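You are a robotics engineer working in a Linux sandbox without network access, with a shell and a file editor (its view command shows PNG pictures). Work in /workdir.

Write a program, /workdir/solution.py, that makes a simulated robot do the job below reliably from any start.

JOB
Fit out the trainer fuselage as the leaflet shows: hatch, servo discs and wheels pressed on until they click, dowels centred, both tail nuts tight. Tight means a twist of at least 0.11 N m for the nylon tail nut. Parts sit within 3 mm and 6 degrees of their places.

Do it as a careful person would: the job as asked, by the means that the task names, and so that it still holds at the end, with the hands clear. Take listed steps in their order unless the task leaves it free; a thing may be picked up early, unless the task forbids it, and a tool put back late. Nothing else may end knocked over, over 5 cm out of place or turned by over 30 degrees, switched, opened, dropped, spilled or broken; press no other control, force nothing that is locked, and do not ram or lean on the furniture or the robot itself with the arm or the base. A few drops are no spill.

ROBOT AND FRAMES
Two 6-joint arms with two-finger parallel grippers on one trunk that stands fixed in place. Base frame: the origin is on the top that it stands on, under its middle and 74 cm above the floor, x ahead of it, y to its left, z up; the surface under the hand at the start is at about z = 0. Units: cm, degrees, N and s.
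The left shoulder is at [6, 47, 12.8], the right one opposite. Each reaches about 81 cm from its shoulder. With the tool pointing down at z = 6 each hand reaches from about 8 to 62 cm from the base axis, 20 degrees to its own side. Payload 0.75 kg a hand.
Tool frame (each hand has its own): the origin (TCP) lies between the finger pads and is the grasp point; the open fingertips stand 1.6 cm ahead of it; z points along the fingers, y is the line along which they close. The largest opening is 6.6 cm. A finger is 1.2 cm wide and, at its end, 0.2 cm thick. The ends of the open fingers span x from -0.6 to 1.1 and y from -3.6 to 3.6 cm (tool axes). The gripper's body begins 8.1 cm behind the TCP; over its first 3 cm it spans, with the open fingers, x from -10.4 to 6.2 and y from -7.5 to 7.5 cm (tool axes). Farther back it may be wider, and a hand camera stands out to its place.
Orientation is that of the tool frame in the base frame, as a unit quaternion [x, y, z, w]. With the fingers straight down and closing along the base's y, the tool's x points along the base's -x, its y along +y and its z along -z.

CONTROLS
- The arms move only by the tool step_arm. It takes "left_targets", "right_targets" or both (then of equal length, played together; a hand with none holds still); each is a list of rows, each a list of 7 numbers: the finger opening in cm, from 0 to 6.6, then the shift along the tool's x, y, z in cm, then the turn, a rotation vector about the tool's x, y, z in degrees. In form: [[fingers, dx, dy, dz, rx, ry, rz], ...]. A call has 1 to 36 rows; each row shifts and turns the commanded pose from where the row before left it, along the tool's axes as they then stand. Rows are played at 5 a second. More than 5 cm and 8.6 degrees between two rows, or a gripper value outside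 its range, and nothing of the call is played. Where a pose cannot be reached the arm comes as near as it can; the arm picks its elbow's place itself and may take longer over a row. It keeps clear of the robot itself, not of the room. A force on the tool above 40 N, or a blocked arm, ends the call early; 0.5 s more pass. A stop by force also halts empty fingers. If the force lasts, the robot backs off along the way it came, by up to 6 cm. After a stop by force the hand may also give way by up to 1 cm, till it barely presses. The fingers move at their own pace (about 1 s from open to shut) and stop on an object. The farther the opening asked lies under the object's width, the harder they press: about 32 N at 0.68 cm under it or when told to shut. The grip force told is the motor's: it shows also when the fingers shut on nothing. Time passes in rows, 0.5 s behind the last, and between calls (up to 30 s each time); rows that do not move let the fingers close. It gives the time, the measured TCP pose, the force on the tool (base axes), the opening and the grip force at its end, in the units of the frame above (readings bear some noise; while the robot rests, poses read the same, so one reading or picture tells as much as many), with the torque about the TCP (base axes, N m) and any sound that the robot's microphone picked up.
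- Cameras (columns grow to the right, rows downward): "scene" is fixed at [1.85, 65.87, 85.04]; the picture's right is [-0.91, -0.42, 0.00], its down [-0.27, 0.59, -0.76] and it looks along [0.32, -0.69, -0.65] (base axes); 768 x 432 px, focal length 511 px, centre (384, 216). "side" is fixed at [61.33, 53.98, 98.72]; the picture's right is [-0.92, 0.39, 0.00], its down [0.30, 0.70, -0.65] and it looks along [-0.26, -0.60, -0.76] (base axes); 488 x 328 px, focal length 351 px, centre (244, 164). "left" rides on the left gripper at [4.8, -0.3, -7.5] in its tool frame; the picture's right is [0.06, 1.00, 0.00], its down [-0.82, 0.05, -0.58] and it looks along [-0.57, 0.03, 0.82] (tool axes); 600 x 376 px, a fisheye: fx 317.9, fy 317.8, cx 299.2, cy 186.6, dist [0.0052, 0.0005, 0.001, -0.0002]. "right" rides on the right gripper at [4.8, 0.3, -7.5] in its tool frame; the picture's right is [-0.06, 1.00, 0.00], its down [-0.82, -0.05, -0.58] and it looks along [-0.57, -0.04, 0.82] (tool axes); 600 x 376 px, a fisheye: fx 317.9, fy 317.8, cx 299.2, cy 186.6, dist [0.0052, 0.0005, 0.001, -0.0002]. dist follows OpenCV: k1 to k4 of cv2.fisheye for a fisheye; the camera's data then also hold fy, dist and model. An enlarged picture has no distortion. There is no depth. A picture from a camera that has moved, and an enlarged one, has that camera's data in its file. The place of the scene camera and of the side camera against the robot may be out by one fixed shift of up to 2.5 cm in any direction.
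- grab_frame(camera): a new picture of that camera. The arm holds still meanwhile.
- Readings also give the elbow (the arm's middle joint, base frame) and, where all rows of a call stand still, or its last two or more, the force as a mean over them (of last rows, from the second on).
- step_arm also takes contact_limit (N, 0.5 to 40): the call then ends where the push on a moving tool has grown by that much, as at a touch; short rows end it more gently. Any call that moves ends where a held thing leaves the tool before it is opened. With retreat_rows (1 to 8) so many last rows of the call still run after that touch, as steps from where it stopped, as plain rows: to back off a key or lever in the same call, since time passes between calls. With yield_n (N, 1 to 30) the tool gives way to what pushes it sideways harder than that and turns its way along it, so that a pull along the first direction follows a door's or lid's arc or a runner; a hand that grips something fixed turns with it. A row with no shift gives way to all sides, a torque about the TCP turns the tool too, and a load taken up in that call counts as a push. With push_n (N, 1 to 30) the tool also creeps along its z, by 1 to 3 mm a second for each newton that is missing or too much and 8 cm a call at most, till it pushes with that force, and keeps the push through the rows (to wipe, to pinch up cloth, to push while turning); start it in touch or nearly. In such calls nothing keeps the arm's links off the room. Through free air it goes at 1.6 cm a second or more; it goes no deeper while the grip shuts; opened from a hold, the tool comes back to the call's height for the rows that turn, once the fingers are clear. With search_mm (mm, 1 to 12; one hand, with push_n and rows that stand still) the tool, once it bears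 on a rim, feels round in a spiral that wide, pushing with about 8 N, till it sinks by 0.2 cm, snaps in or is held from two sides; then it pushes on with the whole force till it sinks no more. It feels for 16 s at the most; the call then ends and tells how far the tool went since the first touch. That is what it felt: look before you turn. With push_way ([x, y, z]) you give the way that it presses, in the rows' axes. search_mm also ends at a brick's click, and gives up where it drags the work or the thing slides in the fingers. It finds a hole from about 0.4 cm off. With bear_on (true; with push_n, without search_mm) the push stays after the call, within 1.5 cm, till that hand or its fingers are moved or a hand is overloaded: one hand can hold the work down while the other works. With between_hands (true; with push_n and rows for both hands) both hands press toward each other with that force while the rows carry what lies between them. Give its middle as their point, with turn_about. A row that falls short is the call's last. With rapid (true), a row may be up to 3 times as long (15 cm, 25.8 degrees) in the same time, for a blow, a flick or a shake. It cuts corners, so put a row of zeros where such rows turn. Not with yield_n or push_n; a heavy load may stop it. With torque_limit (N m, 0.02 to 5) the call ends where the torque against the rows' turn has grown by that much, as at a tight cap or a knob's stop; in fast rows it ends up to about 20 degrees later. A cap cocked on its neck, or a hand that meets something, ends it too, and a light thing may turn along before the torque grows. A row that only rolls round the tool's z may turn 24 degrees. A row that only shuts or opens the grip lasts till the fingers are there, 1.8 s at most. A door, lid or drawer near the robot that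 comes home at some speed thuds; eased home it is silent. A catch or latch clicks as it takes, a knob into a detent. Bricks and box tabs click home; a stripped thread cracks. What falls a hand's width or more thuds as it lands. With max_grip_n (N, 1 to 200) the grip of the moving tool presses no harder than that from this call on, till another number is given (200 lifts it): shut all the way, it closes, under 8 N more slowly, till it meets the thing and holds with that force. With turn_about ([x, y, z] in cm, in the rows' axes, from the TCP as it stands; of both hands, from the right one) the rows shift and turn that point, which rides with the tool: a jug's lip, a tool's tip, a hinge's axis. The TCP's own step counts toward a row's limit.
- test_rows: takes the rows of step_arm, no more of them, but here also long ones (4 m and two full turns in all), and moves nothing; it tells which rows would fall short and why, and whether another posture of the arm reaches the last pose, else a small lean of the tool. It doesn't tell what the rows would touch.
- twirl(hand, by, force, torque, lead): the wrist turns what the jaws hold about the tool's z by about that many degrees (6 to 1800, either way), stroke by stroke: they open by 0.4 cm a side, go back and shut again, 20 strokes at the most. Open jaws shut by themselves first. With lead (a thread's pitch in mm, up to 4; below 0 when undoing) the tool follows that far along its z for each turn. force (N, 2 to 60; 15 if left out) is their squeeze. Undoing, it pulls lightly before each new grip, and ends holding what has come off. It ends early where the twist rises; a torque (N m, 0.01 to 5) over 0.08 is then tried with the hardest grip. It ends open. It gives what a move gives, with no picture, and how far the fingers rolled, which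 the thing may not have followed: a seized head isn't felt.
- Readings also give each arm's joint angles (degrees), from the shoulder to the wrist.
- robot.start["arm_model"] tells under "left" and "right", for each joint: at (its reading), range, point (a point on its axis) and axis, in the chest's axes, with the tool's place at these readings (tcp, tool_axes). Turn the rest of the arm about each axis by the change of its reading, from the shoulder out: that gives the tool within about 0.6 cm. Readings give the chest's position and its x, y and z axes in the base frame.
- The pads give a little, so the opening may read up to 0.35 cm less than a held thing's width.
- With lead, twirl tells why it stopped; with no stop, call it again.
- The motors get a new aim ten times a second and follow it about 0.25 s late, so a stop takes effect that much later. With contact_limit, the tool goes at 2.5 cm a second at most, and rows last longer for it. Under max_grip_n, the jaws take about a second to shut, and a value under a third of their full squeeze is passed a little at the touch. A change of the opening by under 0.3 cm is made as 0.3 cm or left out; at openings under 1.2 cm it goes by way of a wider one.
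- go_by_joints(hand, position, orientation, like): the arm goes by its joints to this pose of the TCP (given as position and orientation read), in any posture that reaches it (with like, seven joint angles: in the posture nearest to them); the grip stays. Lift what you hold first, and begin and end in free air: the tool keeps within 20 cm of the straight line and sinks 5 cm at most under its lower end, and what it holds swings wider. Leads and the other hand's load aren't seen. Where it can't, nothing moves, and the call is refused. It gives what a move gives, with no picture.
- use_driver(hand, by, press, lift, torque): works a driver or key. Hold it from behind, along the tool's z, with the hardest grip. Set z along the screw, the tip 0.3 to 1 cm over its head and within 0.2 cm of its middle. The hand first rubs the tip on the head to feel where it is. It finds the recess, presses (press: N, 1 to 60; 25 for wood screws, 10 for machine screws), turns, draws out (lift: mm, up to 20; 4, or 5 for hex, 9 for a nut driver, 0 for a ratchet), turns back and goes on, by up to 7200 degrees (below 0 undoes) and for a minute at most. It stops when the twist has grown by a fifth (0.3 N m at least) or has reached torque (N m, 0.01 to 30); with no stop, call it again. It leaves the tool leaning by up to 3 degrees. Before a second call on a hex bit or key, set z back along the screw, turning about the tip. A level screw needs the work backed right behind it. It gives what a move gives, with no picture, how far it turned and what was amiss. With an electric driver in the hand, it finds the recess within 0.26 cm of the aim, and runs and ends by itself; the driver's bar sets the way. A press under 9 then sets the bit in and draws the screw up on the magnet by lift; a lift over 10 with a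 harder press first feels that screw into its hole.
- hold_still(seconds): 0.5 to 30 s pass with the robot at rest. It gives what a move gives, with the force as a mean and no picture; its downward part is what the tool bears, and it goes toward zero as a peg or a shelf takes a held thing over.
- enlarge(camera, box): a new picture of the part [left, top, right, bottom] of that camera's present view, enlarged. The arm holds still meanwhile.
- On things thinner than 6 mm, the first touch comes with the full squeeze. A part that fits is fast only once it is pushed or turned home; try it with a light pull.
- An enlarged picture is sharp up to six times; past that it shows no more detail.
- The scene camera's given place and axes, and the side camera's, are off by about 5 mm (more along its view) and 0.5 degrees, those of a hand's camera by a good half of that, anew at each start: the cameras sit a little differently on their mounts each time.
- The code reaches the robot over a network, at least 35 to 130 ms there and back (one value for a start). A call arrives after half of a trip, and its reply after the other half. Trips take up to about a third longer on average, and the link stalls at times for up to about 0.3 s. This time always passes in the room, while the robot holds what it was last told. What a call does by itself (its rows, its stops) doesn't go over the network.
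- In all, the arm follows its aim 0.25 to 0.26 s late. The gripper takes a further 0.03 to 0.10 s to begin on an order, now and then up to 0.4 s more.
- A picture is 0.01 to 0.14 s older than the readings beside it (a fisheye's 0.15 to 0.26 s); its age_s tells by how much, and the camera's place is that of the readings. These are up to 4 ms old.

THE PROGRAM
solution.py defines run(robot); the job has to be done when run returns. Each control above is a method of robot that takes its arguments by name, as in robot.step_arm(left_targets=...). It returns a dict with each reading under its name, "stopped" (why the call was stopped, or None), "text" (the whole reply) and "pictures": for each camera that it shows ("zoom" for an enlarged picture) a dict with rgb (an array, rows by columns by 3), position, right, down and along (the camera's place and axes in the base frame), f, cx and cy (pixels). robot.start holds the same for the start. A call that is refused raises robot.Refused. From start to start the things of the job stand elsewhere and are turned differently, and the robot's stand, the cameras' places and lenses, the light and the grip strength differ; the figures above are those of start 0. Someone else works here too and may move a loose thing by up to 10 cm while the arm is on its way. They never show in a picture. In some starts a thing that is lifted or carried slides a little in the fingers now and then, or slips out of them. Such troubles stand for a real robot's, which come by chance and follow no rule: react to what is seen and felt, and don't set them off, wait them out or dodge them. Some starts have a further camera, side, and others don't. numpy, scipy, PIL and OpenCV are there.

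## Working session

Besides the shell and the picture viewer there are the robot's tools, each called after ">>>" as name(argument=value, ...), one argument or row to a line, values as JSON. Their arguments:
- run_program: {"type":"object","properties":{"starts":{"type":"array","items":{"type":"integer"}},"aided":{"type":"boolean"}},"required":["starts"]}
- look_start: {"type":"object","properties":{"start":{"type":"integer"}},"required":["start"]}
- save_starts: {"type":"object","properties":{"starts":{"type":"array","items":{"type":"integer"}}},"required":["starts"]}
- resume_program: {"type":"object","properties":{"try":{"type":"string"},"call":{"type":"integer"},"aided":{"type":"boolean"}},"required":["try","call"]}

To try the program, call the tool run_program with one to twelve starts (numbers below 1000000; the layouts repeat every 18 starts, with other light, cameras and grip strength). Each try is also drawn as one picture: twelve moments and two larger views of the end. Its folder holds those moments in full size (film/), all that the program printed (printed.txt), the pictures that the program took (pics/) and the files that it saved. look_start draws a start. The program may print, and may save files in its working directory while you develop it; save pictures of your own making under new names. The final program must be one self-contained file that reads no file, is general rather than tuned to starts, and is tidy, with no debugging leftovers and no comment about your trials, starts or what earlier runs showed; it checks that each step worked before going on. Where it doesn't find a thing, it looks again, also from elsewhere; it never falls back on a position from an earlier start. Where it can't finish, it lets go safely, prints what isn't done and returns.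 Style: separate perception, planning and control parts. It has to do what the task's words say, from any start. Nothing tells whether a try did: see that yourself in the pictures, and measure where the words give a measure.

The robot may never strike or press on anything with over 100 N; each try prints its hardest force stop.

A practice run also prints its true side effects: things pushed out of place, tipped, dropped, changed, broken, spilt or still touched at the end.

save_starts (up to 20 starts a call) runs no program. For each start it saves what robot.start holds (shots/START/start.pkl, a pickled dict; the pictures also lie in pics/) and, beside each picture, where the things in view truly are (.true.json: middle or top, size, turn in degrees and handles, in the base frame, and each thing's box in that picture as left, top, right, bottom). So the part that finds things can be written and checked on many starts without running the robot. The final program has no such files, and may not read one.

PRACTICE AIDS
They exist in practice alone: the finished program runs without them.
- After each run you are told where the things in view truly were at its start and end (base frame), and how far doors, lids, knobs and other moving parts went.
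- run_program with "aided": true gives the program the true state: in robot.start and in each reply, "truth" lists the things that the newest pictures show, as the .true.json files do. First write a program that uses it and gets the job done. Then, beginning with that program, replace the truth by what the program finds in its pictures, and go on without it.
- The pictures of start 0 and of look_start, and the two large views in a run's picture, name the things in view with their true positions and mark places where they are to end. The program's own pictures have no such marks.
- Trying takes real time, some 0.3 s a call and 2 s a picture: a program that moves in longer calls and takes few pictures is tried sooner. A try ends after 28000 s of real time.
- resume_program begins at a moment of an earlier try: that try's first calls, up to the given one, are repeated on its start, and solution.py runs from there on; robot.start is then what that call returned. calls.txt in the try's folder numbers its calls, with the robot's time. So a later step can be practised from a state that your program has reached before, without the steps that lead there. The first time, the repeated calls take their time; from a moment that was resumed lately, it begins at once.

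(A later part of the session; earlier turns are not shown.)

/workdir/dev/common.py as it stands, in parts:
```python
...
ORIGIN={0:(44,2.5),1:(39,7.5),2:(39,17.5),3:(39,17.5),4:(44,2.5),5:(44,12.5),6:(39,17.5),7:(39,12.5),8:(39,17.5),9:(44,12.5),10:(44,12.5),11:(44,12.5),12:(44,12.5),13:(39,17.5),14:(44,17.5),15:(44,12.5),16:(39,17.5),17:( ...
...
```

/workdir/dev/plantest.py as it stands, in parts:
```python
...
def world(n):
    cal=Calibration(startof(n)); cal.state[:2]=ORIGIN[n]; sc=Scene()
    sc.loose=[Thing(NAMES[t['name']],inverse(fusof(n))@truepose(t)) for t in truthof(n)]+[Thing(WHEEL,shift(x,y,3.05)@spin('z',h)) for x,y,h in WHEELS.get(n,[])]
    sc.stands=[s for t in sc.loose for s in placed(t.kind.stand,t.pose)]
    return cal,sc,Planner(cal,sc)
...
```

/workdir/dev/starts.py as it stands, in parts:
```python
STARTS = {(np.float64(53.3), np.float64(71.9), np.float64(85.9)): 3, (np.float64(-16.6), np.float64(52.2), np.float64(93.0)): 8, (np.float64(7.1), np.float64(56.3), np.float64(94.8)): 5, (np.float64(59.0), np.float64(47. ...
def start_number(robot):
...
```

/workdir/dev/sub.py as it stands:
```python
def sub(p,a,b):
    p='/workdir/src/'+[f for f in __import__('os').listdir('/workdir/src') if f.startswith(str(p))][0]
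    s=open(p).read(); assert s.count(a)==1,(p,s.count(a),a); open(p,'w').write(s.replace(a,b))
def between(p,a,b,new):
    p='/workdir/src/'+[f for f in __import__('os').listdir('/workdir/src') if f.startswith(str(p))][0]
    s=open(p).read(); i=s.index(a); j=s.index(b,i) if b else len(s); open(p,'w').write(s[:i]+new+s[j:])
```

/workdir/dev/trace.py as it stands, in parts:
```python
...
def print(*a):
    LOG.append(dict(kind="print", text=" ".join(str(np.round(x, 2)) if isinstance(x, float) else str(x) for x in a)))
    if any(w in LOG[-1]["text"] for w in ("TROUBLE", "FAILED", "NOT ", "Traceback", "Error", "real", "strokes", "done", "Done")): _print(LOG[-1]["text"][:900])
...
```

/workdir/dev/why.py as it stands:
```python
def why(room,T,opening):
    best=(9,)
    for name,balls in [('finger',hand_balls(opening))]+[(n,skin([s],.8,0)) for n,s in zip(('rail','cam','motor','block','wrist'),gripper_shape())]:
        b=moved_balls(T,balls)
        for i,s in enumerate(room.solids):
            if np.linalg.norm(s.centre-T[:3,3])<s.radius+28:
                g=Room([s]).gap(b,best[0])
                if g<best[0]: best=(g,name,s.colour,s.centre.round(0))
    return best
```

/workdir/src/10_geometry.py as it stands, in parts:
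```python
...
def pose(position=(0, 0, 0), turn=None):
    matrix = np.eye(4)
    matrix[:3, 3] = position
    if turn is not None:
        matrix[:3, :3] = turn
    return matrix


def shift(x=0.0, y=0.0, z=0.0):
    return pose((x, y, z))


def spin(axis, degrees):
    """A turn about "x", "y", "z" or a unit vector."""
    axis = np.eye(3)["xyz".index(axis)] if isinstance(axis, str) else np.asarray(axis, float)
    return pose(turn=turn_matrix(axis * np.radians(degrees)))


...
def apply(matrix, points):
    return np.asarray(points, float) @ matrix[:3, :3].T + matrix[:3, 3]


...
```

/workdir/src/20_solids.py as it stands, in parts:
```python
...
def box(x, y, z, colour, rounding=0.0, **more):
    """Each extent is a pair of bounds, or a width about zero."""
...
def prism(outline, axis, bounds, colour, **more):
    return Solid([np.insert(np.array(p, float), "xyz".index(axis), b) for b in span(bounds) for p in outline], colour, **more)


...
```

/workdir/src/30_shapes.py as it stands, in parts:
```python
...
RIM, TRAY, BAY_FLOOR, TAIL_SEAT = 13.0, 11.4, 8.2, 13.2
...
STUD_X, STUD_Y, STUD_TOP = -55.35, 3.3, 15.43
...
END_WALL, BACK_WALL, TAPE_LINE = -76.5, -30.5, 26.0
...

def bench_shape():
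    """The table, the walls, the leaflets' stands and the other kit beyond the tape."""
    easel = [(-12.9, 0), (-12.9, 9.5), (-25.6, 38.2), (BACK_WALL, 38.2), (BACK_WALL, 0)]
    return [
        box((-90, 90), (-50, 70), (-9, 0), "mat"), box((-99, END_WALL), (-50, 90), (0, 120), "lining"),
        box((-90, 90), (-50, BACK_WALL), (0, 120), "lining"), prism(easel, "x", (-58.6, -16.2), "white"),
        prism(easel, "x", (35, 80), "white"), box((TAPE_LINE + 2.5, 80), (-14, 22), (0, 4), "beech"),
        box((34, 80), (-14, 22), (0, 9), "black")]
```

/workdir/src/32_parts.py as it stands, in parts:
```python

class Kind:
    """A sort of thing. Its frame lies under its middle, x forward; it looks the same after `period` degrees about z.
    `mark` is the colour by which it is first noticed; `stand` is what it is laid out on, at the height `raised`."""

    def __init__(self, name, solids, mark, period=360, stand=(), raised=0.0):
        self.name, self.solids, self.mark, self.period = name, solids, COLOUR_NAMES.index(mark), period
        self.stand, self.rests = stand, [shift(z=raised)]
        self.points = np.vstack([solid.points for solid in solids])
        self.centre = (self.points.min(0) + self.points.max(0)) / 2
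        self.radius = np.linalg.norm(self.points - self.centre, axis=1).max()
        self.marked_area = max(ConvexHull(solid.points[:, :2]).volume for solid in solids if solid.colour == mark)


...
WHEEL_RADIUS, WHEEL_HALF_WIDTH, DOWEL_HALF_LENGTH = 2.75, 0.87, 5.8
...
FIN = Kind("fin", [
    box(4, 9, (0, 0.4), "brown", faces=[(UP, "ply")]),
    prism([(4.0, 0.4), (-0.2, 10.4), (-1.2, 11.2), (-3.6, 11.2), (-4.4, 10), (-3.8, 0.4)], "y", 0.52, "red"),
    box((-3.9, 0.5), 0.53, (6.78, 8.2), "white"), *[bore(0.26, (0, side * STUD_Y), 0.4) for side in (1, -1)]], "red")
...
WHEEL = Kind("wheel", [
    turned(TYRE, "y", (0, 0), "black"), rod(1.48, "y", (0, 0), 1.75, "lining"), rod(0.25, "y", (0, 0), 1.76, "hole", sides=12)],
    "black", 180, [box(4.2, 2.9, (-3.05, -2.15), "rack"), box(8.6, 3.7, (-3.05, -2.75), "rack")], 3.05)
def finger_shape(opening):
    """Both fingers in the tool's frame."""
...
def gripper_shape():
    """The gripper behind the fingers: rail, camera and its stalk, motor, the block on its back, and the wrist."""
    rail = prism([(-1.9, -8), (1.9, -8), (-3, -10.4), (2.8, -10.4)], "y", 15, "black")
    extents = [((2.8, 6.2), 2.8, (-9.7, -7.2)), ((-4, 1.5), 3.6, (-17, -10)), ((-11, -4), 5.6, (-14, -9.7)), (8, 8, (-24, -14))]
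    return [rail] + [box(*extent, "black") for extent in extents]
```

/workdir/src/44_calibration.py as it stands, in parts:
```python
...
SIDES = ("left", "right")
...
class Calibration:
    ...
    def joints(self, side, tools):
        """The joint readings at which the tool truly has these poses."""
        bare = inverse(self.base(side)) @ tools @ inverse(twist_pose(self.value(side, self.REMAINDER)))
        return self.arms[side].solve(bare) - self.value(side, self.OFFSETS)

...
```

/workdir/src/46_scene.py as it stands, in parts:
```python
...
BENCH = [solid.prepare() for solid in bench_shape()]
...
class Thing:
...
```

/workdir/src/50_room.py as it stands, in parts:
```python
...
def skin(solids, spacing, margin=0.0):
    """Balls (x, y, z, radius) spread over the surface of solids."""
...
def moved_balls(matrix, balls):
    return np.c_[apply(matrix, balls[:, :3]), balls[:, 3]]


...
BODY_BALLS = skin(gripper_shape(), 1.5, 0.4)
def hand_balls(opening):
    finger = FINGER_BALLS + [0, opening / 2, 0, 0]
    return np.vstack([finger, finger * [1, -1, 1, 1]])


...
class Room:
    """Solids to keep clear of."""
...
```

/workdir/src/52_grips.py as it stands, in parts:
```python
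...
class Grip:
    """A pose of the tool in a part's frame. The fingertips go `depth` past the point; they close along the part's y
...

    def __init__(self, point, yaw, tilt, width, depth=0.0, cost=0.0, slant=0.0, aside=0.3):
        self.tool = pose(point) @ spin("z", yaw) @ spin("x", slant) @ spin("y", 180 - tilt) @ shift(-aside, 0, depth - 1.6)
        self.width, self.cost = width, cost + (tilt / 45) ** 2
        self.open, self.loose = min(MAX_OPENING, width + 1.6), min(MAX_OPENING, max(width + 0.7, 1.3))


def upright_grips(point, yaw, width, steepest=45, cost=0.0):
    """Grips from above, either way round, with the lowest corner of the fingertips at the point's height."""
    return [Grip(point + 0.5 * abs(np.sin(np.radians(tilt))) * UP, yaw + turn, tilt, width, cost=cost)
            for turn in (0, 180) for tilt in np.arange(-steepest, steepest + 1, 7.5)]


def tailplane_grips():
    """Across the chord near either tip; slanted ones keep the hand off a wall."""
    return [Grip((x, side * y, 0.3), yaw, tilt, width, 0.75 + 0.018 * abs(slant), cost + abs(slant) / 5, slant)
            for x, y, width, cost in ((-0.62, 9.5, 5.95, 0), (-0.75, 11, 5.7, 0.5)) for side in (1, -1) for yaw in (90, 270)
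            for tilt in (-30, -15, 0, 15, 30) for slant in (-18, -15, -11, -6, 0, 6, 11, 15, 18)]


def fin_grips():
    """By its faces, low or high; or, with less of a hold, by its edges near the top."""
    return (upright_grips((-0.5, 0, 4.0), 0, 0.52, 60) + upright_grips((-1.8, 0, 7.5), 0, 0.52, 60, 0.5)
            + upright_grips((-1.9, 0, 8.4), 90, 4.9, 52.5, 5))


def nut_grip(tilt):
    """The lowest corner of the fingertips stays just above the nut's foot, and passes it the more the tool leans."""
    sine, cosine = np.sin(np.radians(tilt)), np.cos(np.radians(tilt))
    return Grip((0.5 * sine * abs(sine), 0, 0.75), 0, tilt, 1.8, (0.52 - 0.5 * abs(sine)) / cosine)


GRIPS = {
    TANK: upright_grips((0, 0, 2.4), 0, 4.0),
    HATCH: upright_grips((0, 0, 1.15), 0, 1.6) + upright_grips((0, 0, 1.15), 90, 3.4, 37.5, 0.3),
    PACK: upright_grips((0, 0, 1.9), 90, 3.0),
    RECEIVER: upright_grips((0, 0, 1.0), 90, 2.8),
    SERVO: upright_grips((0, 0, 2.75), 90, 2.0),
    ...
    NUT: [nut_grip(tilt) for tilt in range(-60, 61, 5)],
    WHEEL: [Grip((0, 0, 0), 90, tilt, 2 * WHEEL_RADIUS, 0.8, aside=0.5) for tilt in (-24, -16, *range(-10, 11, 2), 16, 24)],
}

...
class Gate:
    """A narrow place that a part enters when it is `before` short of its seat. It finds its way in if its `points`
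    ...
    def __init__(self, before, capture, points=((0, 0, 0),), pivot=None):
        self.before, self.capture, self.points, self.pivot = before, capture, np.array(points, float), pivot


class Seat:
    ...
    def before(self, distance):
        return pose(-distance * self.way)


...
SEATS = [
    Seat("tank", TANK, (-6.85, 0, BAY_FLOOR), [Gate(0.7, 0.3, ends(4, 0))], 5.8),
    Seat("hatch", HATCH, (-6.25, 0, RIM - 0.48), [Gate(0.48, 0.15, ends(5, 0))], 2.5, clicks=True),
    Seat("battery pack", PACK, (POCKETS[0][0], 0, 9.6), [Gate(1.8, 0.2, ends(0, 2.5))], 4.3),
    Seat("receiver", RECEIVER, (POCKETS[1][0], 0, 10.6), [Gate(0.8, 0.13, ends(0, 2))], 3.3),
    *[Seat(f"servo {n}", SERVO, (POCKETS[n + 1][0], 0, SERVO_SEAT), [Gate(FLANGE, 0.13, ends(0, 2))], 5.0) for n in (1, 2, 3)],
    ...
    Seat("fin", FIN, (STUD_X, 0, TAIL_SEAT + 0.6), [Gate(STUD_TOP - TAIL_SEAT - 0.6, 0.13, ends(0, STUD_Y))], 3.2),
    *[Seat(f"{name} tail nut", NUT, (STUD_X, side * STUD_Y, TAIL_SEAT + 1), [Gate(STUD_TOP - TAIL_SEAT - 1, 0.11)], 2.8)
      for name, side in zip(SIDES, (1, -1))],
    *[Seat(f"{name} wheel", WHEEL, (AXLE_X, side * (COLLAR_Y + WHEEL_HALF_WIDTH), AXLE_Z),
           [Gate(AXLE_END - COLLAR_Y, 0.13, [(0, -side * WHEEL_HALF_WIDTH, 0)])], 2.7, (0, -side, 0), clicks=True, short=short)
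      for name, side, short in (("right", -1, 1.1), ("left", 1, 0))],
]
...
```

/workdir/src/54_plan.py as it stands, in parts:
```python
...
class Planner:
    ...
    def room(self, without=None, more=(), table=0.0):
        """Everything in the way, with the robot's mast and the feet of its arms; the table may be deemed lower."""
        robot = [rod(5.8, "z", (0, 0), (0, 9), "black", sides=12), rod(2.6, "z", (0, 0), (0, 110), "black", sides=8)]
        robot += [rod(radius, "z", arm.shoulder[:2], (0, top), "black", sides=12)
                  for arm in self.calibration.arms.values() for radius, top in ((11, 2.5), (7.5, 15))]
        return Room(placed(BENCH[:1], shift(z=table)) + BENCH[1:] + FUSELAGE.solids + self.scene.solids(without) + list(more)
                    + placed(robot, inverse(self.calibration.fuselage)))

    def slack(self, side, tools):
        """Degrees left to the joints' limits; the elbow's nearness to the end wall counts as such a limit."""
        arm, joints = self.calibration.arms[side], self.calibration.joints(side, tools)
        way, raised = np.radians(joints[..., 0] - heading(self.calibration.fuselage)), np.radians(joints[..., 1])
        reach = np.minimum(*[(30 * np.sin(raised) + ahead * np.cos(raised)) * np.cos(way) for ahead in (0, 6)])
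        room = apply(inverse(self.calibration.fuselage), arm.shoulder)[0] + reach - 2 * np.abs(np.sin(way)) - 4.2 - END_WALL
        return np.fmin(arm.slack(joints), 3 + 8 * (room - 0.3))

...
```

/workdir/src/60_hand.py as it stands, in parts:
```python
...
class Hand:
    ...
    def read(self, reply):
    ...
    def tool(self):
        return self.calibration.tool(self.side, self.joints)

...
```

View /workdir/v/a.png

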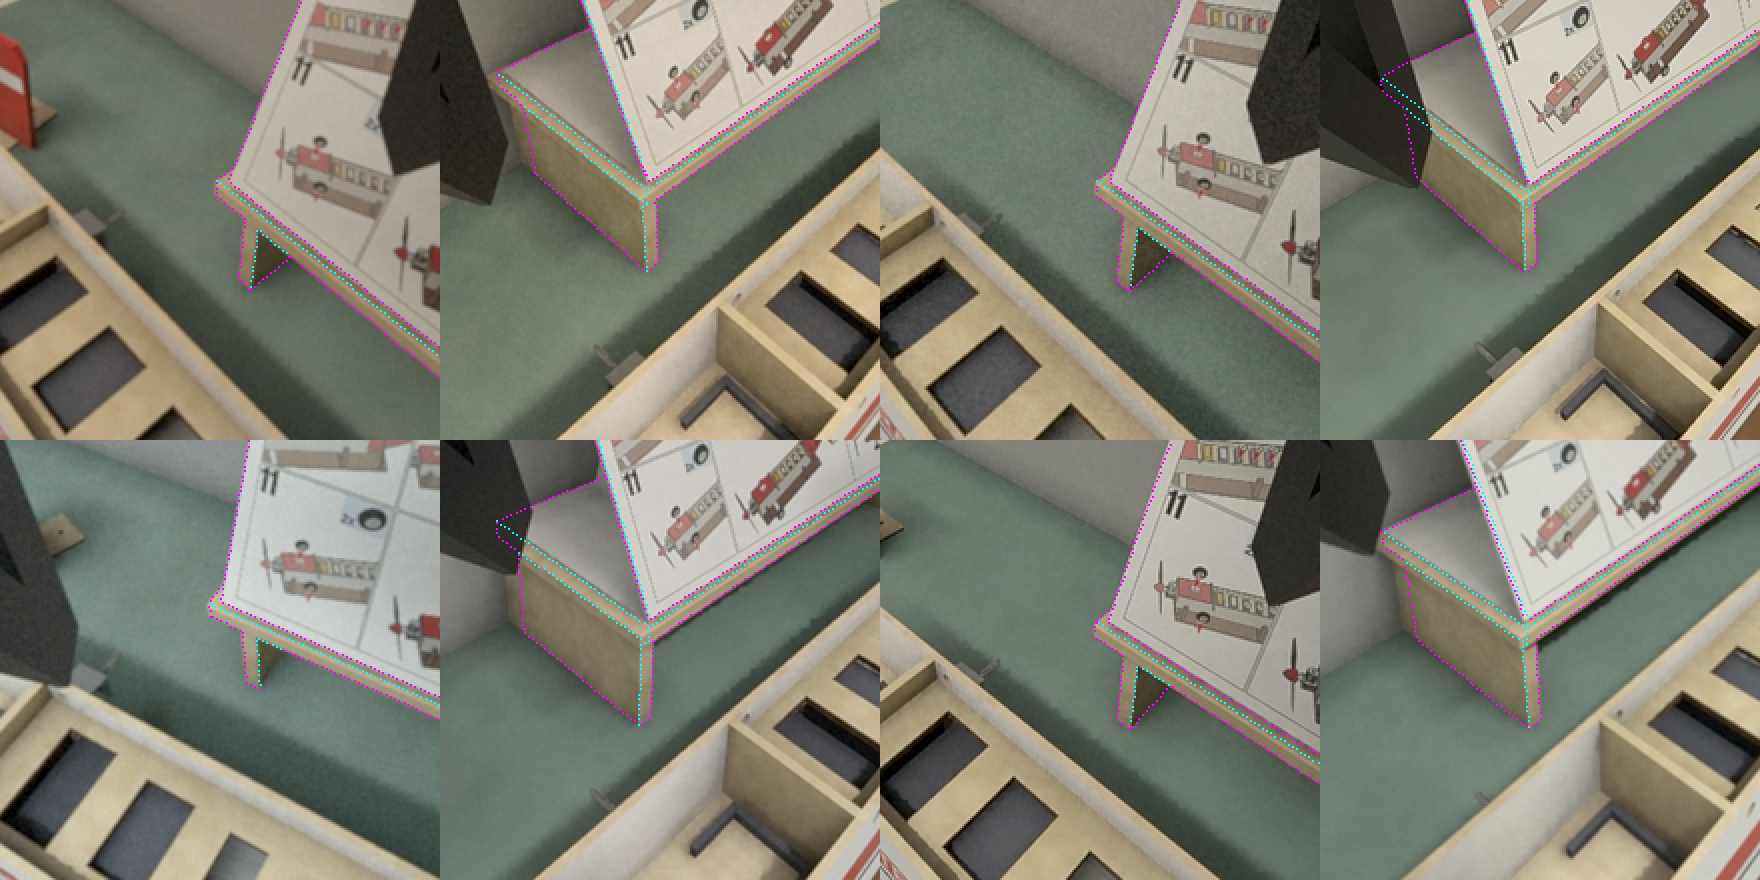

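```bash
cd /workdir && python - <<'E'
exec(open('dev/sub.py').read())
between(30,'def bench_shape','class Kind','''def bench_shape():
    """The table, the walls, the leaflets on their shelves and the other kit beyond the tape."""
    leaflet = [(-13.75, 10.65), (-26.2, 38.3), (BACK_WALL, 38.3), (BACK_WALL, 10.65)]
    return [
        box((-90, 90), (-50, 70), (-9, 0), "mat"), box((-99, END_WALL), (-50, 90), (0, 120), "lining"),
        box((-90, 90), (-50, BACK_WALL), (0, 120), "lining"), prism(leaflet, "x", (-58.5, -16.5), "white"),
        box((-59.1, -15.9), (BACK_WALL, -13.3), (9.3, 10.65), "ply"), prism(leaflet, "x", (35, 80), "white"),
        *[box((x - 0.6, x + 0.6), (BACK_WALL, -15.1), (0, 9.3), "ply") for x in (-57.5, -17.5)],
        box((35, 80), (BACK_WALL, -13.3), (0, 10.65), "ply"), box((TAPE_LINE + 2.5, 80), (-14, 22), (0, 4), "beech"),
        box((34, 80), (-14, 22), (0, 9), "black")]


''')
sub(32,'((2.8, 6.2), 2.8, (-9.7, -7.2))','((2.8, 6.2), 2.8, (-10.4, -7.9))')
E
cat > dev/wheelopt.py <<'E'
exec(open('/workdir/dev/plantest.py').read().split("if __name__")[0]); exec(open('/workdir/dev/why.py').read())
BODY0=skin(gripper_shape(),0.5,0)
for n in map(int,sys.argv[1:]):
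    cal,sc,pl=world(n); sc.loose=[]; sc.stands=[]; sc.fitted=[Thing(s.kind,s.pose) for s in SEATS[:14]]; room=pl.room(); seat=SEATS[16]; print(ORIGIN[n])
    for side in SIDES:
      for depth in (0.4,0.8):
        res=[]
        for tilt in range(-24,25,2):
          for flip in (0,180):
            for a in range(-45,73,3):
                T0=seat.pose@spin('y',a)@spin('z',flip)@Grip((0,0,0),90,tilt,5.5,depth,aside=0.5).tool
                Ts=np.array([seat.before(b)@T0 for b in (1.1,2.6)]); sl=pl.slack(side,Ts).min()
                if sl<2: continue
                if room.gap(moved_balls(Ts[0],BODY_BALLS),0)<-.9: continue
                gap=min(room.gap(moved_balls(T,np.vstack([BODY0,hand_balls(6.0)])),1) for T in Ts)
                res.append((min(gap,0.04*sl),gap,sl,tilt,flip,a,Ts))
        res.sort(key=lambda r:-r[0])
        for r in res[:2]: print(' ',side,depth,'gap %.2f slack %.0f tilt %d flip %d roll %d'%r[1:6],[why(room,T,6.0) for T in r[6]],cal.joints(side,r[6][1]).round(0))
E
timeout 500 python dev/wheelopt.py 0 1 7 5 2 14 | sed 's/np.float64//g; s/array//g' | cut -c1-230
```

```text
(44, 2.5)
  left 0.4 gap -0.29 slack 5 tilt 10 flip 180 roll 69 [((-0.3465414823509345), 'wrist', 'black', ([ 6.,  0., 10.])), ((-0.3465414823509345), 'wrist', 'black', ([ 6.,  0., 10.]))] [-36.  65.  42. -78.  41.   6.]
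  left 0.4 gap -0.31 slack 3 tilt 8 flip 180 roll 69 [((-0.2253926934898267), 'motor', 'black', ([ 6.,  0., 10.])), ((-0.21587033246856002), 'wrist', 'black', ([ 6.,  0., 10.]))] [-36.  67.  38. -75.  44.   3.]
  left 0.8 gap -0.30 slack 4 tilt 10 flip 180 roll 69 [((-0.2152679013258112), 'motor', 'black', ([ 6.,  0., 10.])), ((-0.07736837293577459), 'wrist', 'black', ([ 6.,  0., 10.]))] [-36.  66.  40. -77.  41.   5.]
  left 0.8 gap -0.34 slack 2 tilt 10 flip 180 roll 57 [((-0.2667100576723551), 'cam', 'ply', ([-6.,  0.,  7.])), ((-0.18414302442741715), 'wrist', 'black', ([ 6.,  0., 10.]))] [-38.  68.  29. -50.  45. -19.]
  right 0.4 gap -0.22 slack 10 tilt 20 flip 180 roll -3 [((-0.23718569356467434), 'cam', 'ply', ([-6.,  0., 13.])), ((-0.11427752058011542), 'cam', 'ply', ([-20.,  -4.,  10.]))] [ 42.  57.  33. -12.  73.  44.]
  right 0.4 gap -0.22 slack 19 tilt 20 flip 180 roll -9 [((-0.22052082150034025), 'cam', 'ply', ([-12.,   0.,  10.])), ((-0.18009577489499407), 'cam', 'ply', ([-12.,   0.,  10.]))] [40. 51. 44. -7. 63. 44.]
  right 0.8 gap -0.19 slack 18 tilt 20 flip 180 roll -9 [((-0.19061262422914638), 'cam', 'ply', ([-20.,  -4.,  10.])), ((-0.1446818296478756), 'finger', 'white', ([-37., -22.,  19.]))] [40. 52. 44. -7. 63. 44.]
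  right 0.8 gap -0.19 slack 16 tilt 20 flip 180 roll -6 [((-0.19061262422914638), 'cam', 'ply', ([-20.,  -4.,  10.])), ((-0.0431844409686124), 'cam', 'ply', ([-20.,  -4.,  10.]))] [41. 54. 39. -9. 68. 44.]
(39, 7.5)
  left 0.4 gap 0.68 slack 17 tilt 2 flip 180 roll 42 [((0.6830677719338913), 'cam', 'ply', ([-20.,  -4.,  10.])), ((1.2923568587543897), 'cam', 'brown', ([-4., -5.,  5.]))] [-38.  53.  49. -39.  54. -22.]
  left 0.4 gap 0.68 slack 16 tilt 2 flip 180 roll 39 [((0.6830677719338913), 'cam', 'ply', ([-20.,  -4.,  10.])), ((1.4642503318087894), 'cam', 'brown', ([-4., -5.,  5.]))] [-38.  54.  45. -34.  57. -26.]
  left 0.8 gap 0.68 slack 15 tilt 2 flip 180 roll 39 [((0.677736396970877), 'cam', 'brown', ([-4., -5.,  5.])), ((1.2871547193696862), 'cam', 'brown', ([-4., -5.,  5.]))] [-39.  55.  44. -34.  57. -26.]
  left 0.8 gap 0.70 slack 13 tilt 2 flip 180 roll 36 [((0.6970275706148916), 'cam', 'ply', ([-20.,  -4.,  10.])), ((1.4718703567107103), 'cam', 'brown', ([-4., -5.,  5.]))] [-39.  57.  40. -30.  61. -30.]
  right 0.4 gap -0.22 slack 10 tilt 20 flip 180 roll -3 [((-0.23718569356467434), 'cam', 'ply', ([-6.,  0., 13.])), ((-0.11427752058011542), 'cam', 'ply', ([-20.,  -4.,  10.]))] [ 49.  57.  33. -13.  75.  51.]
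  right 0.4 gap -0.22 slack 19 tilt 20 flip 180 roll -9 [((-0.22052082150034025), 'cam', 'ply', ([-12.,   0.,  10.])), ((-0.18009577489499407), 'cam', 'ply', ([-12.,   0.,  10.]))] [ 47.  51.  45. -10.  64.  52.]
  right 0.8 gap -0.19 slack 18 tilt 20 flip 180 roll -9 [((-0.19061262422914638), 'cam', 'ply', ([-20.,  -4.,  10.])), ((-0.1446818296478756), 'finger', 'white', ([-37., -22.,  19.]))] [ 47.  52.  45. -10.  64.  52.]
  right 0.8 gap -0.19 slack 16 tilt 20 flip 180 roll -6 [((-0.19061262422914638), 'cam', 'ply', ([-20.,  -4.,  10.])), ((-0.0431844409686124), 'cam', 'ply', ([-20.,  -4.,  10.]))] [ 48.  54.  39. -12.  69.  52.]
(39, 12.5)
  left 0.4 gap 0.90 slack 23 tilt 0 flip 180 roll 42 [((0.9044604582269441), 'cam', 'brown', ([-4., -5.,  5.])), ((1.4198541272620662), 'wrist', 'black', ([ 6.,  0., 10.]))] [-33.  47.  61. -43.  55. -13.]
  left 0.4 gap 1.00 slack 22 tilt 0 flip 180 roll 39 [((1.0549999999999988), 'cam', 'red', ([-20.,  -4.,  10.])), ((1.776427173553072), 'finger', 'mat', ([ 0., 10., -4.]))] [-34.  48.  58. -39.  57. -17.]
  left 0.8 gap 0.84 slack 22 tilt 0 flip 180 roll 39 [((0.836119144185993), 'cam', 'brown', ([-4., -5.,  5.])), ((1.4655687889702835), 'finger', 'mat', ([ 0., 10., -4.]))] [-34.  48.  57. -39.  57. -17.]
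  left 0.8 gap 1.00 slack 21 tilt 0 flip 180 roll 36 [((1.0549999999999988), 'cam', 'red', ([-20.,  -4.,  10.])), ((1.5663110943657856), 'finger', 'mat', ([ 0., 10., -4.]))] [-35.  49.  55. -34.  59. -21.]
  right 0.4 gap -0.36 slack 9 tilt 22 flip 180 roll -15 [((-0.24696615793671306), 'cam', 'cream', ([-7.,  0., 10.])), ((-0.20298900243988882), 'cam', 'ply', ([-20.,  -4.,  10.]))] [50. 58. 32. -8. 64. 55.]
  right 0.4 gap -0.48 slack 4 tilt 20 flip 180 roll -15 [((-0.24656606182743168), 'cam', 'ply', ([-12.,   0.,  10.])), ((-0.4205835611474633), 'block', 'white', ([-37., -22.,  19.]))] [49. 61. 27. -6. 68. 53.]
  right 0.8 gap -0.34 slack 8 tilt 22 flip 180 roll -15 [((-0.32318256334583806), 'cam', 'cream', ([-7.,  0., 10.])), ((-0.37635275820045777), 'block', 'white', ([-37., -22.,  19.]))] [50. 59. 31. -8. 65. 55.]
  right 0.8 gap -0.49 slack 2 tilt 20 flip 180 roll -15 [((-0.20659263211960344), 'cam', 'ply', ([-12.,   0.,  10.])), ((-0.4913751442343859), 'block', 'white', ([-37., -22.,  19.]))] [49. 62. 25. -6. 69. 53.]
(44, 12.5)
  left 0.4 gap 0.68 slack 12 tilt 2 flip 180 roll 42 [((0.6830677719338913), 'cam', 'ply', ([-20.,  -4.,  10.])), ((1.2923568587543897), 'cam', 'brown', ([-4., -5.,  5.]))] [-31.  58.  40. -39.  62. -19.]
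  left 0.4 gap 0.47 slack 13 tilt 2 flip 180 roll 45 [((0.482684293521609), 'wrist', 'black', ([ 6.,  0., 10.])), ((0.47079237332429497), 'wrist', 'black', ([ 6.,  0., 10.]))] [-30.  57.  44. -43.  60. -15.]
  left 0.8 gap 0.43 slack 10 tilt 0 flip 180 roll 45 [((0.4304769542028272), 'cam', 'brown', ([-4., -5.,  5.])), ((0.5174618949786712), 'wrist', 'black', ([ 6.,  0., 10.]))] [-30.  60.  38. -43.  63. -16.]
  left 0.8 gap 0.68 slack 10 tilt 2 flip 180 roll 39 [((0.677736396970877), 'cam', 'brown', ([-4., -5.,  5.])), ((1.2871547193696862), 'cam', 'brown', ([-4., -5.,  5.]))] [-32.  60.  35. -35.  65. -23.]
(39, 17.5)
  left 0.4 gap 1.00 slack 25 tilt -4 flip 180 roll 39 [((1.5573567406224378), 'cam', 'brown', ([-4., -5.,  5.])), ((1.7642533902237036), 'finger', 'mat', ([ 0., 10., -4.]))] [-29.  45.  64. -42.  62. -10.]
  left 0.4 gap 1.00 slack 26 tilt -4 flip 180 roll 42 [((1.3565151564460198), 'cam', 'brown', ([-4., -5.,  5.])), ((1.3809849238143586), 'wrist', 'black', ([ 6.,  0., 10.]))] [-28.  44.  66. -46.  61.  -6.]
  left 0.8 gap 1.00 slack 25 tilt -2 flip 180 roll 33 [((1.3376682596111609), 'cam', 'red', ([-20.,  -4.,  10.])), ((1.674235845881038), 'finger', 'mat', ([ 0., 10., -4.]))] [-31.  45.  62. -34.  62. -17.]
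  left 0.8 gap 1.00 slack 26 tilt -2 flip 180 roll 36 [((1.3151208286183314), 'cam', 'brown', ([-4., -5.,  5.])), ((1.5676465022652857), 'finger', 'mat', ([ 0., 10., -4.]))] [-30.  44.  64. -38.  60. -13.]
(44, 17.5)
  left 0.4 gap 0.90 slack 18 tilt 0 flip 180 roll 42 [((0.9044604582269441), 'cam', 'brown', ([-4., -5.,  5.])), ((1.4198541272620662), 'wrist', 'black', ([ 6.,  0., 10.]))] [-26.  52.  51. -42.  63. -11.]
  left 0.4 gap 1.00 slack 17 tilt 0 flip 180 roll 39 [((1.0549999999999988), 'cam', 'red', ([-20.,  -4.,  10.])), ((1.776427173553072), 'finger', 'mat', ([ 0., 10., -4.]))] [-27.  53.  49. -38.  65. -14.]
  left 0.8 gap 0.70 slack 18 tilt 2 flip 180 roll 36 [((0.6970275706148916), 'cam', 'ply', ([-20.,  -4.,  10.])), ((1.4718703567107103), 'cam', 'brown', ([-4., -5.,  5.]))] [-28.  52.  49. -34.  63. -17.]
  left 0.8 gap 0.70 slack 17 tilt 2 flip 180 roll 33 [((0.6970275706148916), 'cam', 'ply', ([-20.,  -4.,  10.])), ((1.6731570488905363), 'finger', 'mat', ([ 0., 10., -4.]))] [-29.  53.  46. -30.  65. -20.]Traceback (most recent call last):
  File "<stdin>", line 2, in <module>
  File "<string>", line 6, in between
ValueError: substring not found
```

```bash
cd /workdir && python - <<'E'
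exec(open('dev/sub.py').read())
between(30,'def bench_shape',None,'''def bench_shape():
    """The table, the walls, the leaflets on their shelves and the other kit beyond the tape."""
    leaflet = [(-13.75, 10.65), (-26.2, 38.3), (BACK_WALL, 38.3), (BACK_WALL, 10.65)]
    return [
        box((-90, 90), (-50, 70), (-9, 0), "mat"), box((-99, END_WALL), (-50, 90), (0, 120), "lining"),
        box((-90, 90), (-50, BACK_WALL), (0, 120), "lining"), prism(leaflet, "x", (-58.5, -16.5), "white"),
        box((-59.1, -15.9), (BACK_WALL, -13.3), (9.3, 10.65), "ply"), prism(leaflet, "x", (35, 80), "white"),
        *[box((x - 0.6, x + 0.6), (BACK_WALL, -15.1), (0, 9.3), "ply") for x in (-57.5, -17.5)],
        box((35, 80), (BACK_WALL, -13.3), (0, 10.65), "ply"), box((TAPE_LINE + 2.5, 80), (-14, 22), (0, 4), "beech"),
        box((34, 80), (-14, 22), (0, 9), "black")]
''')
sub(32,'((2.8, 6.2), 2.8, (-9.7, -7.2))','((2.8, 6.2), 2.8, (-10.4, -7.9))')
E
sed -i 's/BODY0=skin(gripper_shape(),0.5,0)/BODY0=skin(gripper_shape(),0.5,0.5)/; s/gap=min(room.gap(moved_balls(T,np.vstack(\[BODY0,hand_balls(6.0)\])),1) for T in Ts)/gap=min(min(0.5+room.gap(moved_balls(T,BODY0),1),room.gap(moved_balls(T,hand_balls(6.0)),1)) for T in Ts)/; s/res\[:2\]/res[:4]/; s/for side in SIDES/for side in ["right"]/; s/(0.4,0.8)/(0,0.4,0.8)/; s/range(-45,73,3)/range(-30,0,1)/; s/range(-24,25,2)/range(0,16)/' dev/wheelopt.py
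timeout 500 python dev/wheelopt.py 0 | sed 's/np.float64//g; s/array//g' | cut -c1-230
```

```text
(44, 2.5)
  right 0 gap -0.24 slack 2 tilt 15 flip 180 roll -6 [((-0.23300091069809348), 'cam', 'red', ([-6.,  0., 13.])), ((-0.21621095060621934), 'finger', 'ply', ([-38., -22.,  10.]))] [40. 60. 25. -5. 79. 41.]
  right 0 gap -0.25 slack 3 tilt 8 flip 180 roll -15 [((-0.2033275490524269), 'cam', 'ply', ([-20.,  -4.,  10.])), ((-0.2535831321408035), 'finger', 'ply', ([-38., -22.,  10.]))] [36. 60. 26.  7. 79. 36.]
  right 0 gap -0.29 slack 7 tilt 9 flip 180 roll -15 [((-0.1580746600109464), 'block', 'white', ([-38., -22.,  24.])), ((-0.28832379616864356), 'finger', 'ply', ([-38., -22.,  10.]))] [36. 58. 30.  7. 76. 36.]
  right 0 gap -0.32 slack 10 tilt 10 flip 180 roll -15 [((-0.1976792871853803), 'block', 'white', ([-38., -22.,  24.])), ((-0.3210051428052778), 'finger', 'ply', ([-38., -22.,  10.]))] [36. 56. 33.  6. 73. 37.]
  right 0.4 gap -0.17 slack 10 tilt 11 flip 180 roll -14 [((-0.21026214694937195), 'cam', 'red', ([-6.,  0., 13.])), ((-0.09095452118720673), 'finger', 'ply', ([-38., -22.,  10.]))] [37. 57. 33.  5. 73. 37.]
  right 0.4 gap -0.20 slack 3 tilt 9 flip 180 roll -14 [((-0.11662282674161384), 'cam', 'ply', ([-20.,  -4.,  10.])), ((-0.1565626184413127), 'finger', 'white', ([-38., -22.,  24.]))] [36. 60. 27.  6. 78. 37.]
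  right 0.4 gap -0.20 slack 12 tilt 11 flip 180 roll -15 [((-0.23941938432622578), 'cam', 'red', ([-6.,  0., 13.])), ((-0.18396522450346287), 'finger', 'ply', ([-38., -22.,  10.]))] [37. 56. 36.  5. 71. 37.]
  right 0.4 gap -0.20 slack 10 tilt 10 flip 180 roll -15 [((-0.11217847371764478), 'cam', 'red', ([-6.,  0., 13.])), ((-0.20460720835265467), 'finger', 'ply', ([-38., -22.,  10.]))] [36. 57. 33.  6. 73. 37.]
  right 0.8 gap -0.20 slack 13 tilt 13 flip 180 roll -13 [((-0.19123934219486038), 'cam', 'ply', ([-6.,  0., 13.])), ((-0.17045352372074274), 'finger', 'ply', ([-38., -22.,  10.]))] [38. 56. 36.  2. 70. 39.]
  right 0.8 gap -0.21 slack 5 tilt 12 flip 180 roll -11 [((-0.21427303429719968), 'cam', 'ply', ([-12.,   0.,  10.])), ((-0.0834412955544486), 'finger', 'ply', ([-38., -22.,  10.]))] [38. 59. 29.  1. 76. 39.]
  right 0.8 gap -0.22 slack 5 tilt 11 flip 180 roll -12 [((-0.08112208089841033), 'cam', 'ply', ([-12.,   0.,  10.])), ((-0.19619262959674377), 'finger', 'ply', ([-38., -22.,  10.]))] [37. 60. 28.  3. 76. 38.]
  right 0.8 gap -0.22 slack 15 tilt 13 flip 180 roll -14 [((-0.2118989165458114), 'cam', 'ply', ([-12.,   0.,  10.])), ((-0.17045352372074274), 'finger', 'ply', ([-38., -22.,  10.]))] [37. 55. 38.  3. 68. 38.]
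```

```bash
cd /workdir && cat > dev/wheelopt.py <<'E'
exec(open('/workdir/dev/plantest.py').read().split("if __name__")[0]); exec(open('/workdir/dev/why.py').read())
BODY0=skin(gripper_shape(),0.5,0); FB=lambda o: skin(finger_shape(o),0.4,0)
F1,F2=FB(5.15),FB(5.15)
cal,sc,pl=world(0); seat=SEATS[16]
fus=Room([box((-39,0),8,(6,13),'ply'),box((-12.45,-.05),8,(6,13.5),'ply')]); eas=Room(BENCH[3:5]); res=[]
for depth in (0.3,0.55,0.8):
  for aside in (0.2,0.5):
    res=[]
    for tilt in range(2,14):
        for a in range(-26,-8):
            T0=seat.pose@spin('y',a)@spin('z',180)@Grip((0,0,0),90,tilt,5.5,depth,aside=aside).tool
            Ts=np.array([seat.before(b)@T0 for b in (1.3,2.5)]); sl=pl.slack('right',Ts).min()
            if sl<1: continue
            g1=fus.gap(moved_balls(Ts[0],BODY0),1); g2=eas.gap(moved_balls(Ts[1],BODY0),1); g3=eas.gap(moved_balls(Ts[1],F1),1)
            res.append((min(g1,g2,g3),g1,g2,g3,sl,tilt,a))
    res.sort(key=lambda r:-r[0])
    for r in res[:2]: print(depth,aside,'cam %.2f body %.2f finger %.2f slack %.0f tilt %d roll %d'%r[1:])
print(cal.arms['right'].bend, cal.arms['right'].limits, cal.arms['right'].lengths)
E
timeout 500 python dev/wheelopt.py
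```

```text
0.3 0.2 cam -0.34 body -0.30 finger -0.45 slack 9 tilt 8 roll -16
0.3 0.2 cam -0.34 body -0.03 finger -0.46 slack 7 tilt 8 roll -15
0.3 0.5 cam -0.29 body 0.47 finger -0.43 slack 1 tilt 9 roll -13
0.3 0.5 cam -0.40 body 0.43 finger -0.44 slack 5 tilt 10 roll -13
0.55 0.2 cam -0.39 body -0.23 finger -0.35 slack 9 tilt 8 roll -16
0.55 0.2 cam -0.39 body 0.03 finger -0.43 slack 6 tilt 8 roll -15
0.55 0.5 cam -0.26 body 0.52 finger -0.41 slack 1 tilt 9 roll -13
0.55 0.5 cam -0.41 body -0.33 finger -0.40 slack 12 tilt 10 roll -16
0.8 0.2 cam -0.36 body -0.16 finger -0.37 slack 9 tilt 8 roll -16
0.8 0.2 cam -0.25 body -0.37 finger -0.38 slack 8 tilt 7 roll -17
0.8 0.5 cam -0.42 body 0.54 finger -0.42 slack 5 tilt 10 roll -13
0.8 0.5 cam -0.28 body -0.22 finger -0.44 slack 9 tilt 9 roll -16
11.22248851677802 [[-175.  175.]
 [-104.   70.]
 [   2.  178.]
 [-175.  175.]
 [-105.  126.]
 [-175.  175.]] [30.59 30.   19.97]
```

```bash
cd /workdir && cp -r src /tmp/src_bak_024 && python - <<'E'
exec(open('dev/sub.py').read())
# ---- grips
sub(52,'''    def __init__(self, point, yaw, tilt, width, depth=0.0, cost=0.0, slant=0.0, aside=0.3):
        self.tool = pose(point) @ spin("z", yaw) @ spin("x", slant) @ spin("y", 180 - tilt) @ shift(-aside, 0, depth - 1.6)
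''','''    def __init__(self, point, yaw, tilt, width, depth=0.0, cost=0.0, aside=0.3):
        self.tool = pose(point) @ spin("z", yaw) @ spin("y", 180 - tilt) @ shift(-aside, 0, depth - 1.6)
''')
between(52,'def tailplane_grips','def nut_grip','''def tailplane_grips():
    """Across the chord, near either tip."""
    return [Grip((x, side * y, 0.3), yaw, tilt, width, depth, cost + 0.75 - depth)
            for x, y, width, cost in ((-0.62, 9.5, 5.95, 0), (-0.75, 11, 5.7, 0.5)) for side in (1, -1) for yaw in (90, 270)
            for tilt in (-30, -15, 0, 15, 30) for depth in (0.75, 0.15)]


def fin_grips():
    """By its faces, low or high; or, with less of a hold, by its edges near the top or by an end of its foot."""
    return (upright_grips((-0.5, 0, 4.0), 0, 0.52, 60) + upright_grips((-1.8, 0, 7.5), 0, 0.52, 60, 0.5)
            + upright_grips((-1.9, 0, 8.4), 90, 4.9, 52.5, 5)
            + [Grip((0, side * 3.3, 0.3), 90 + turn, side * way * tilt, 4.0, 0, 6)
               for side in (1, -1) for turn, way in ((0, 1), (180, -1)) for tilt in (22.5, 30, 37.5, 45, 52.5)])


def wheel_grips():
    """Across the tread; a little askew where the hand has no room otherwise."""
    return ([Grip((0, 0, 0), 90, tilt, 2 * WHEEL_RADIUS, 0.8, aside=0.5) for tilt in (-24, -16, *range(-10, 11, 2), 16, 24)]
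            + [Grip((0, 0, 0), 90 + skew, tilt, 2 * WHEEL_RADIUS, 0.6, 3, 0.4) for skew in (-9, 9) for tilt in (2, 4, 6)])


''')
sub(52,'''    WHEEL: [Grip((0, 0, 0), 90, tilt, 2 * WHEEL_RADIUS, 0.8, aside=0.5) for tilt in (-24, -16, *range(-10, 11, 2), 16, 24)],
''','''    WHEEL: wheel_grips(),
''')
sub(52,'[Gate(STUD_TOP - TAIL_SEAT - 1, 0.11)], 2.8)','[Gate(STUD_TOP - TAIL_SEAT - 1, 0.11)], 2.8, short=0.35)')
sub(52,'''[(0, -side * WHEEL_HALF_WIDTH, 0)])], 2.7, (0, -side, 0), clicks=True, short=short)
      for name, side, short in (("right", -1, 1.1), ("left", 1, 0))],''','''[(0, -side * WHEEL_HALF_WIDTH, 0)])], clear, (0, -side, 0), clicks=True, short=short)
      for name, side, clear, short in (("right", -1, 2.7, 1.2), ("left", 1, 3.8, 0))],''')
E
cat > /tmp/a.py <<'E'
exec(open('/workdir/dev/plantest.py').read().split("if __name__")[0]); exec(open('/workdir/dev/why.py').read())
for g in GRIPS[FIN][-20:]: print(apply(g.tool,[0.3,0,1.6]),g.tool[:3,2],g.tool[:3,0])
BODY0=skin(gripper_shape(),0.5,0); F1=skin(finger_shape(5.15),0.4,0)
cal,sc,pl=world(0); seat=SEATS[16]
fus=Room([box((-39,0),8,(6,13),'ply'),box((-12.45,-.05),8,(6,13.5),'ply')]); eas=Room(BENCH[3:5]); res=[]
for skew in (-15,-12,-9,-6,6,9,12,15):
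    res=[]
    for tilt in range(0,10):
        for a in range(-30,-8,1):
            T0=seat.pose@spin('y',a)@spin('z',180)@Grip((0,0,0),90+skew,tilt,5.5,0.6,aside=0.4).tool
            Ts=np.array([seat.before(b)@T0 for b in (1.3,2.6)]); sl=pl.slack('right',Ts).min()
            if sl<3: continue
            g1=fus.gap(moved_balls(Ts[0],BODY0),1); g2=eas.gap(moved_balls(Ts[1],BODY0),1); g3=eas.gap(moved_balls(Ts[1],F1),1)
            res.append((min(g1,g2,g3),g1,g2,g3,sl,tilt,a))
    res.sort(key=lambda r:-r[0])
    for r in res[:2]: print(skew,'cam %.2f body %.2f finger %.2f slack %.0f tilt %d roll %d'%r[1:])
E
python /tmp/a.py
```

```text
[0.  3.3 0.3] [ 0.    0.38 -0.92] [-0.   -0.92 -0.38]
[0.  3.3 0.3] [ 0.    0.5  -0.87] [-0.   -0.87 -0.5 ]
[0.  3.3 0.3] [ 0.    0.61 -0.79] [-0.   -0.79 -0.61]
[0.  3.3 0.3] [ 0.    0.71 -0.71] [-0.   -0.71 -0.71]
[0.  3.3 0.3] [ 0.    0.79 -0.61] [-0.   -0.61 -0.79]
[0.  3.3 0.3] [ 0.    0.38 -0.92] [0.   0.92 0.38]
[0.  3.3 0.3] [ 0.    0.5  -0.87] [0.   0.87 0.5 ]
[0.  3.3 0.3] [ 0.    0.61 -0.79] [0.   0.79 0.61]
[0.  3.3 0.3] [ 0.    0.71 -0.71] [0.   0.71 0.71]
[0.  3.3 0.3] [ 0.    0.79 -0.61] [0.   0.61 0.79]
[ 0.  -3.3  0.3] [-0.   -0.38 -0.92] [-0.   -0.92  0.38]
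[ 0.  -3.3  0.3] [-0.   -0.5  -0.87] [-0.   -0.87  0.5 ]
[ 0.  -3.3  0.3] [-0.   -0.61 -0.79] [-0.   -0.79  0.61]
[ 0.  -3.3  0.3] [-0.   -0.71 -0.71] [-0.   -0.71  0.71]
[ 0.  -3.3  0.3] [-0.   -0.79 -0.61] [-0.   -0.61  0.79]
[ 0.  -3.3  0.3] [-0.   -0.38 -0.92] [ 0.    0.92 -0.38]
[ 0.  -3.3  0.3] [-0.   -0.5  -0.87] [ 0.    0.87 -0.5 ]
[ 0.  -3.3  0.3] [-0.   -0.61 -0.79] [ 0.    0.79 -0.61]
[ 0.  -3.3  0.3] [-0.   -0.71 -0.71] [ 0.    0.71 -0.71]
[ 0.  -3.3  0.3] [-0.   -0.79 -0.61] [ 0.    0.61 -0.79]
-15 cam -0.44 body -2.39 finger 0.37 slack 3 tilt 9 roll -16
-15 cam -0.44 body -2.65 finger 0.38 slack 6 tilt 9 roll -17
-12 cam -0.46 body -1.99 finger 0.19 slack 5 tilt 9 roll -16
-12 cam -0.45 body -2.24 finger 0.18 slack 7 tilt 9 roll -17
-9 cam -0.40 body -1.31 finger 0.01 slack 3 tilt 9 roll -15
-9 cam -0.40 body -1.57 finger 0.09 slack 6 tilt 9 roll -16
-6 cam -0.44 body -0.89 finger -0.15 slack 5 tilt 9 roll -15
-6 cam -0.28 body -1.13 finger -0.25 slack 4 tilt 8 roll -16
6 cam -0.44 body 0.07 finger -0.41 slack 6 tilt 9 roll -14
6 cam -0.44 body 0.14 finger -0.31 slack 4 tilt 9 roll -13
9 cam -0.30 body -0.42 finger -0.33 slack 3 tilt 8 roll -14
9 cam -0.30 body -0.45 finger -0.44 slack 6 tilt 8 roll -15
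12 cam -0.46 body -0.53 finger -0.25 slack 6 tilt 9 roll -13
12 cam -0.46 body -0.59 finger -0.34 slack 8 tilt 9 roll -14
15 cam -0.44 body -0.80 finger -0.12 slack 3 tilt 9 roll -12
15 cam -0.40 body -0.84 finger -0.23 slack 6 tilt 9 roll -13
```

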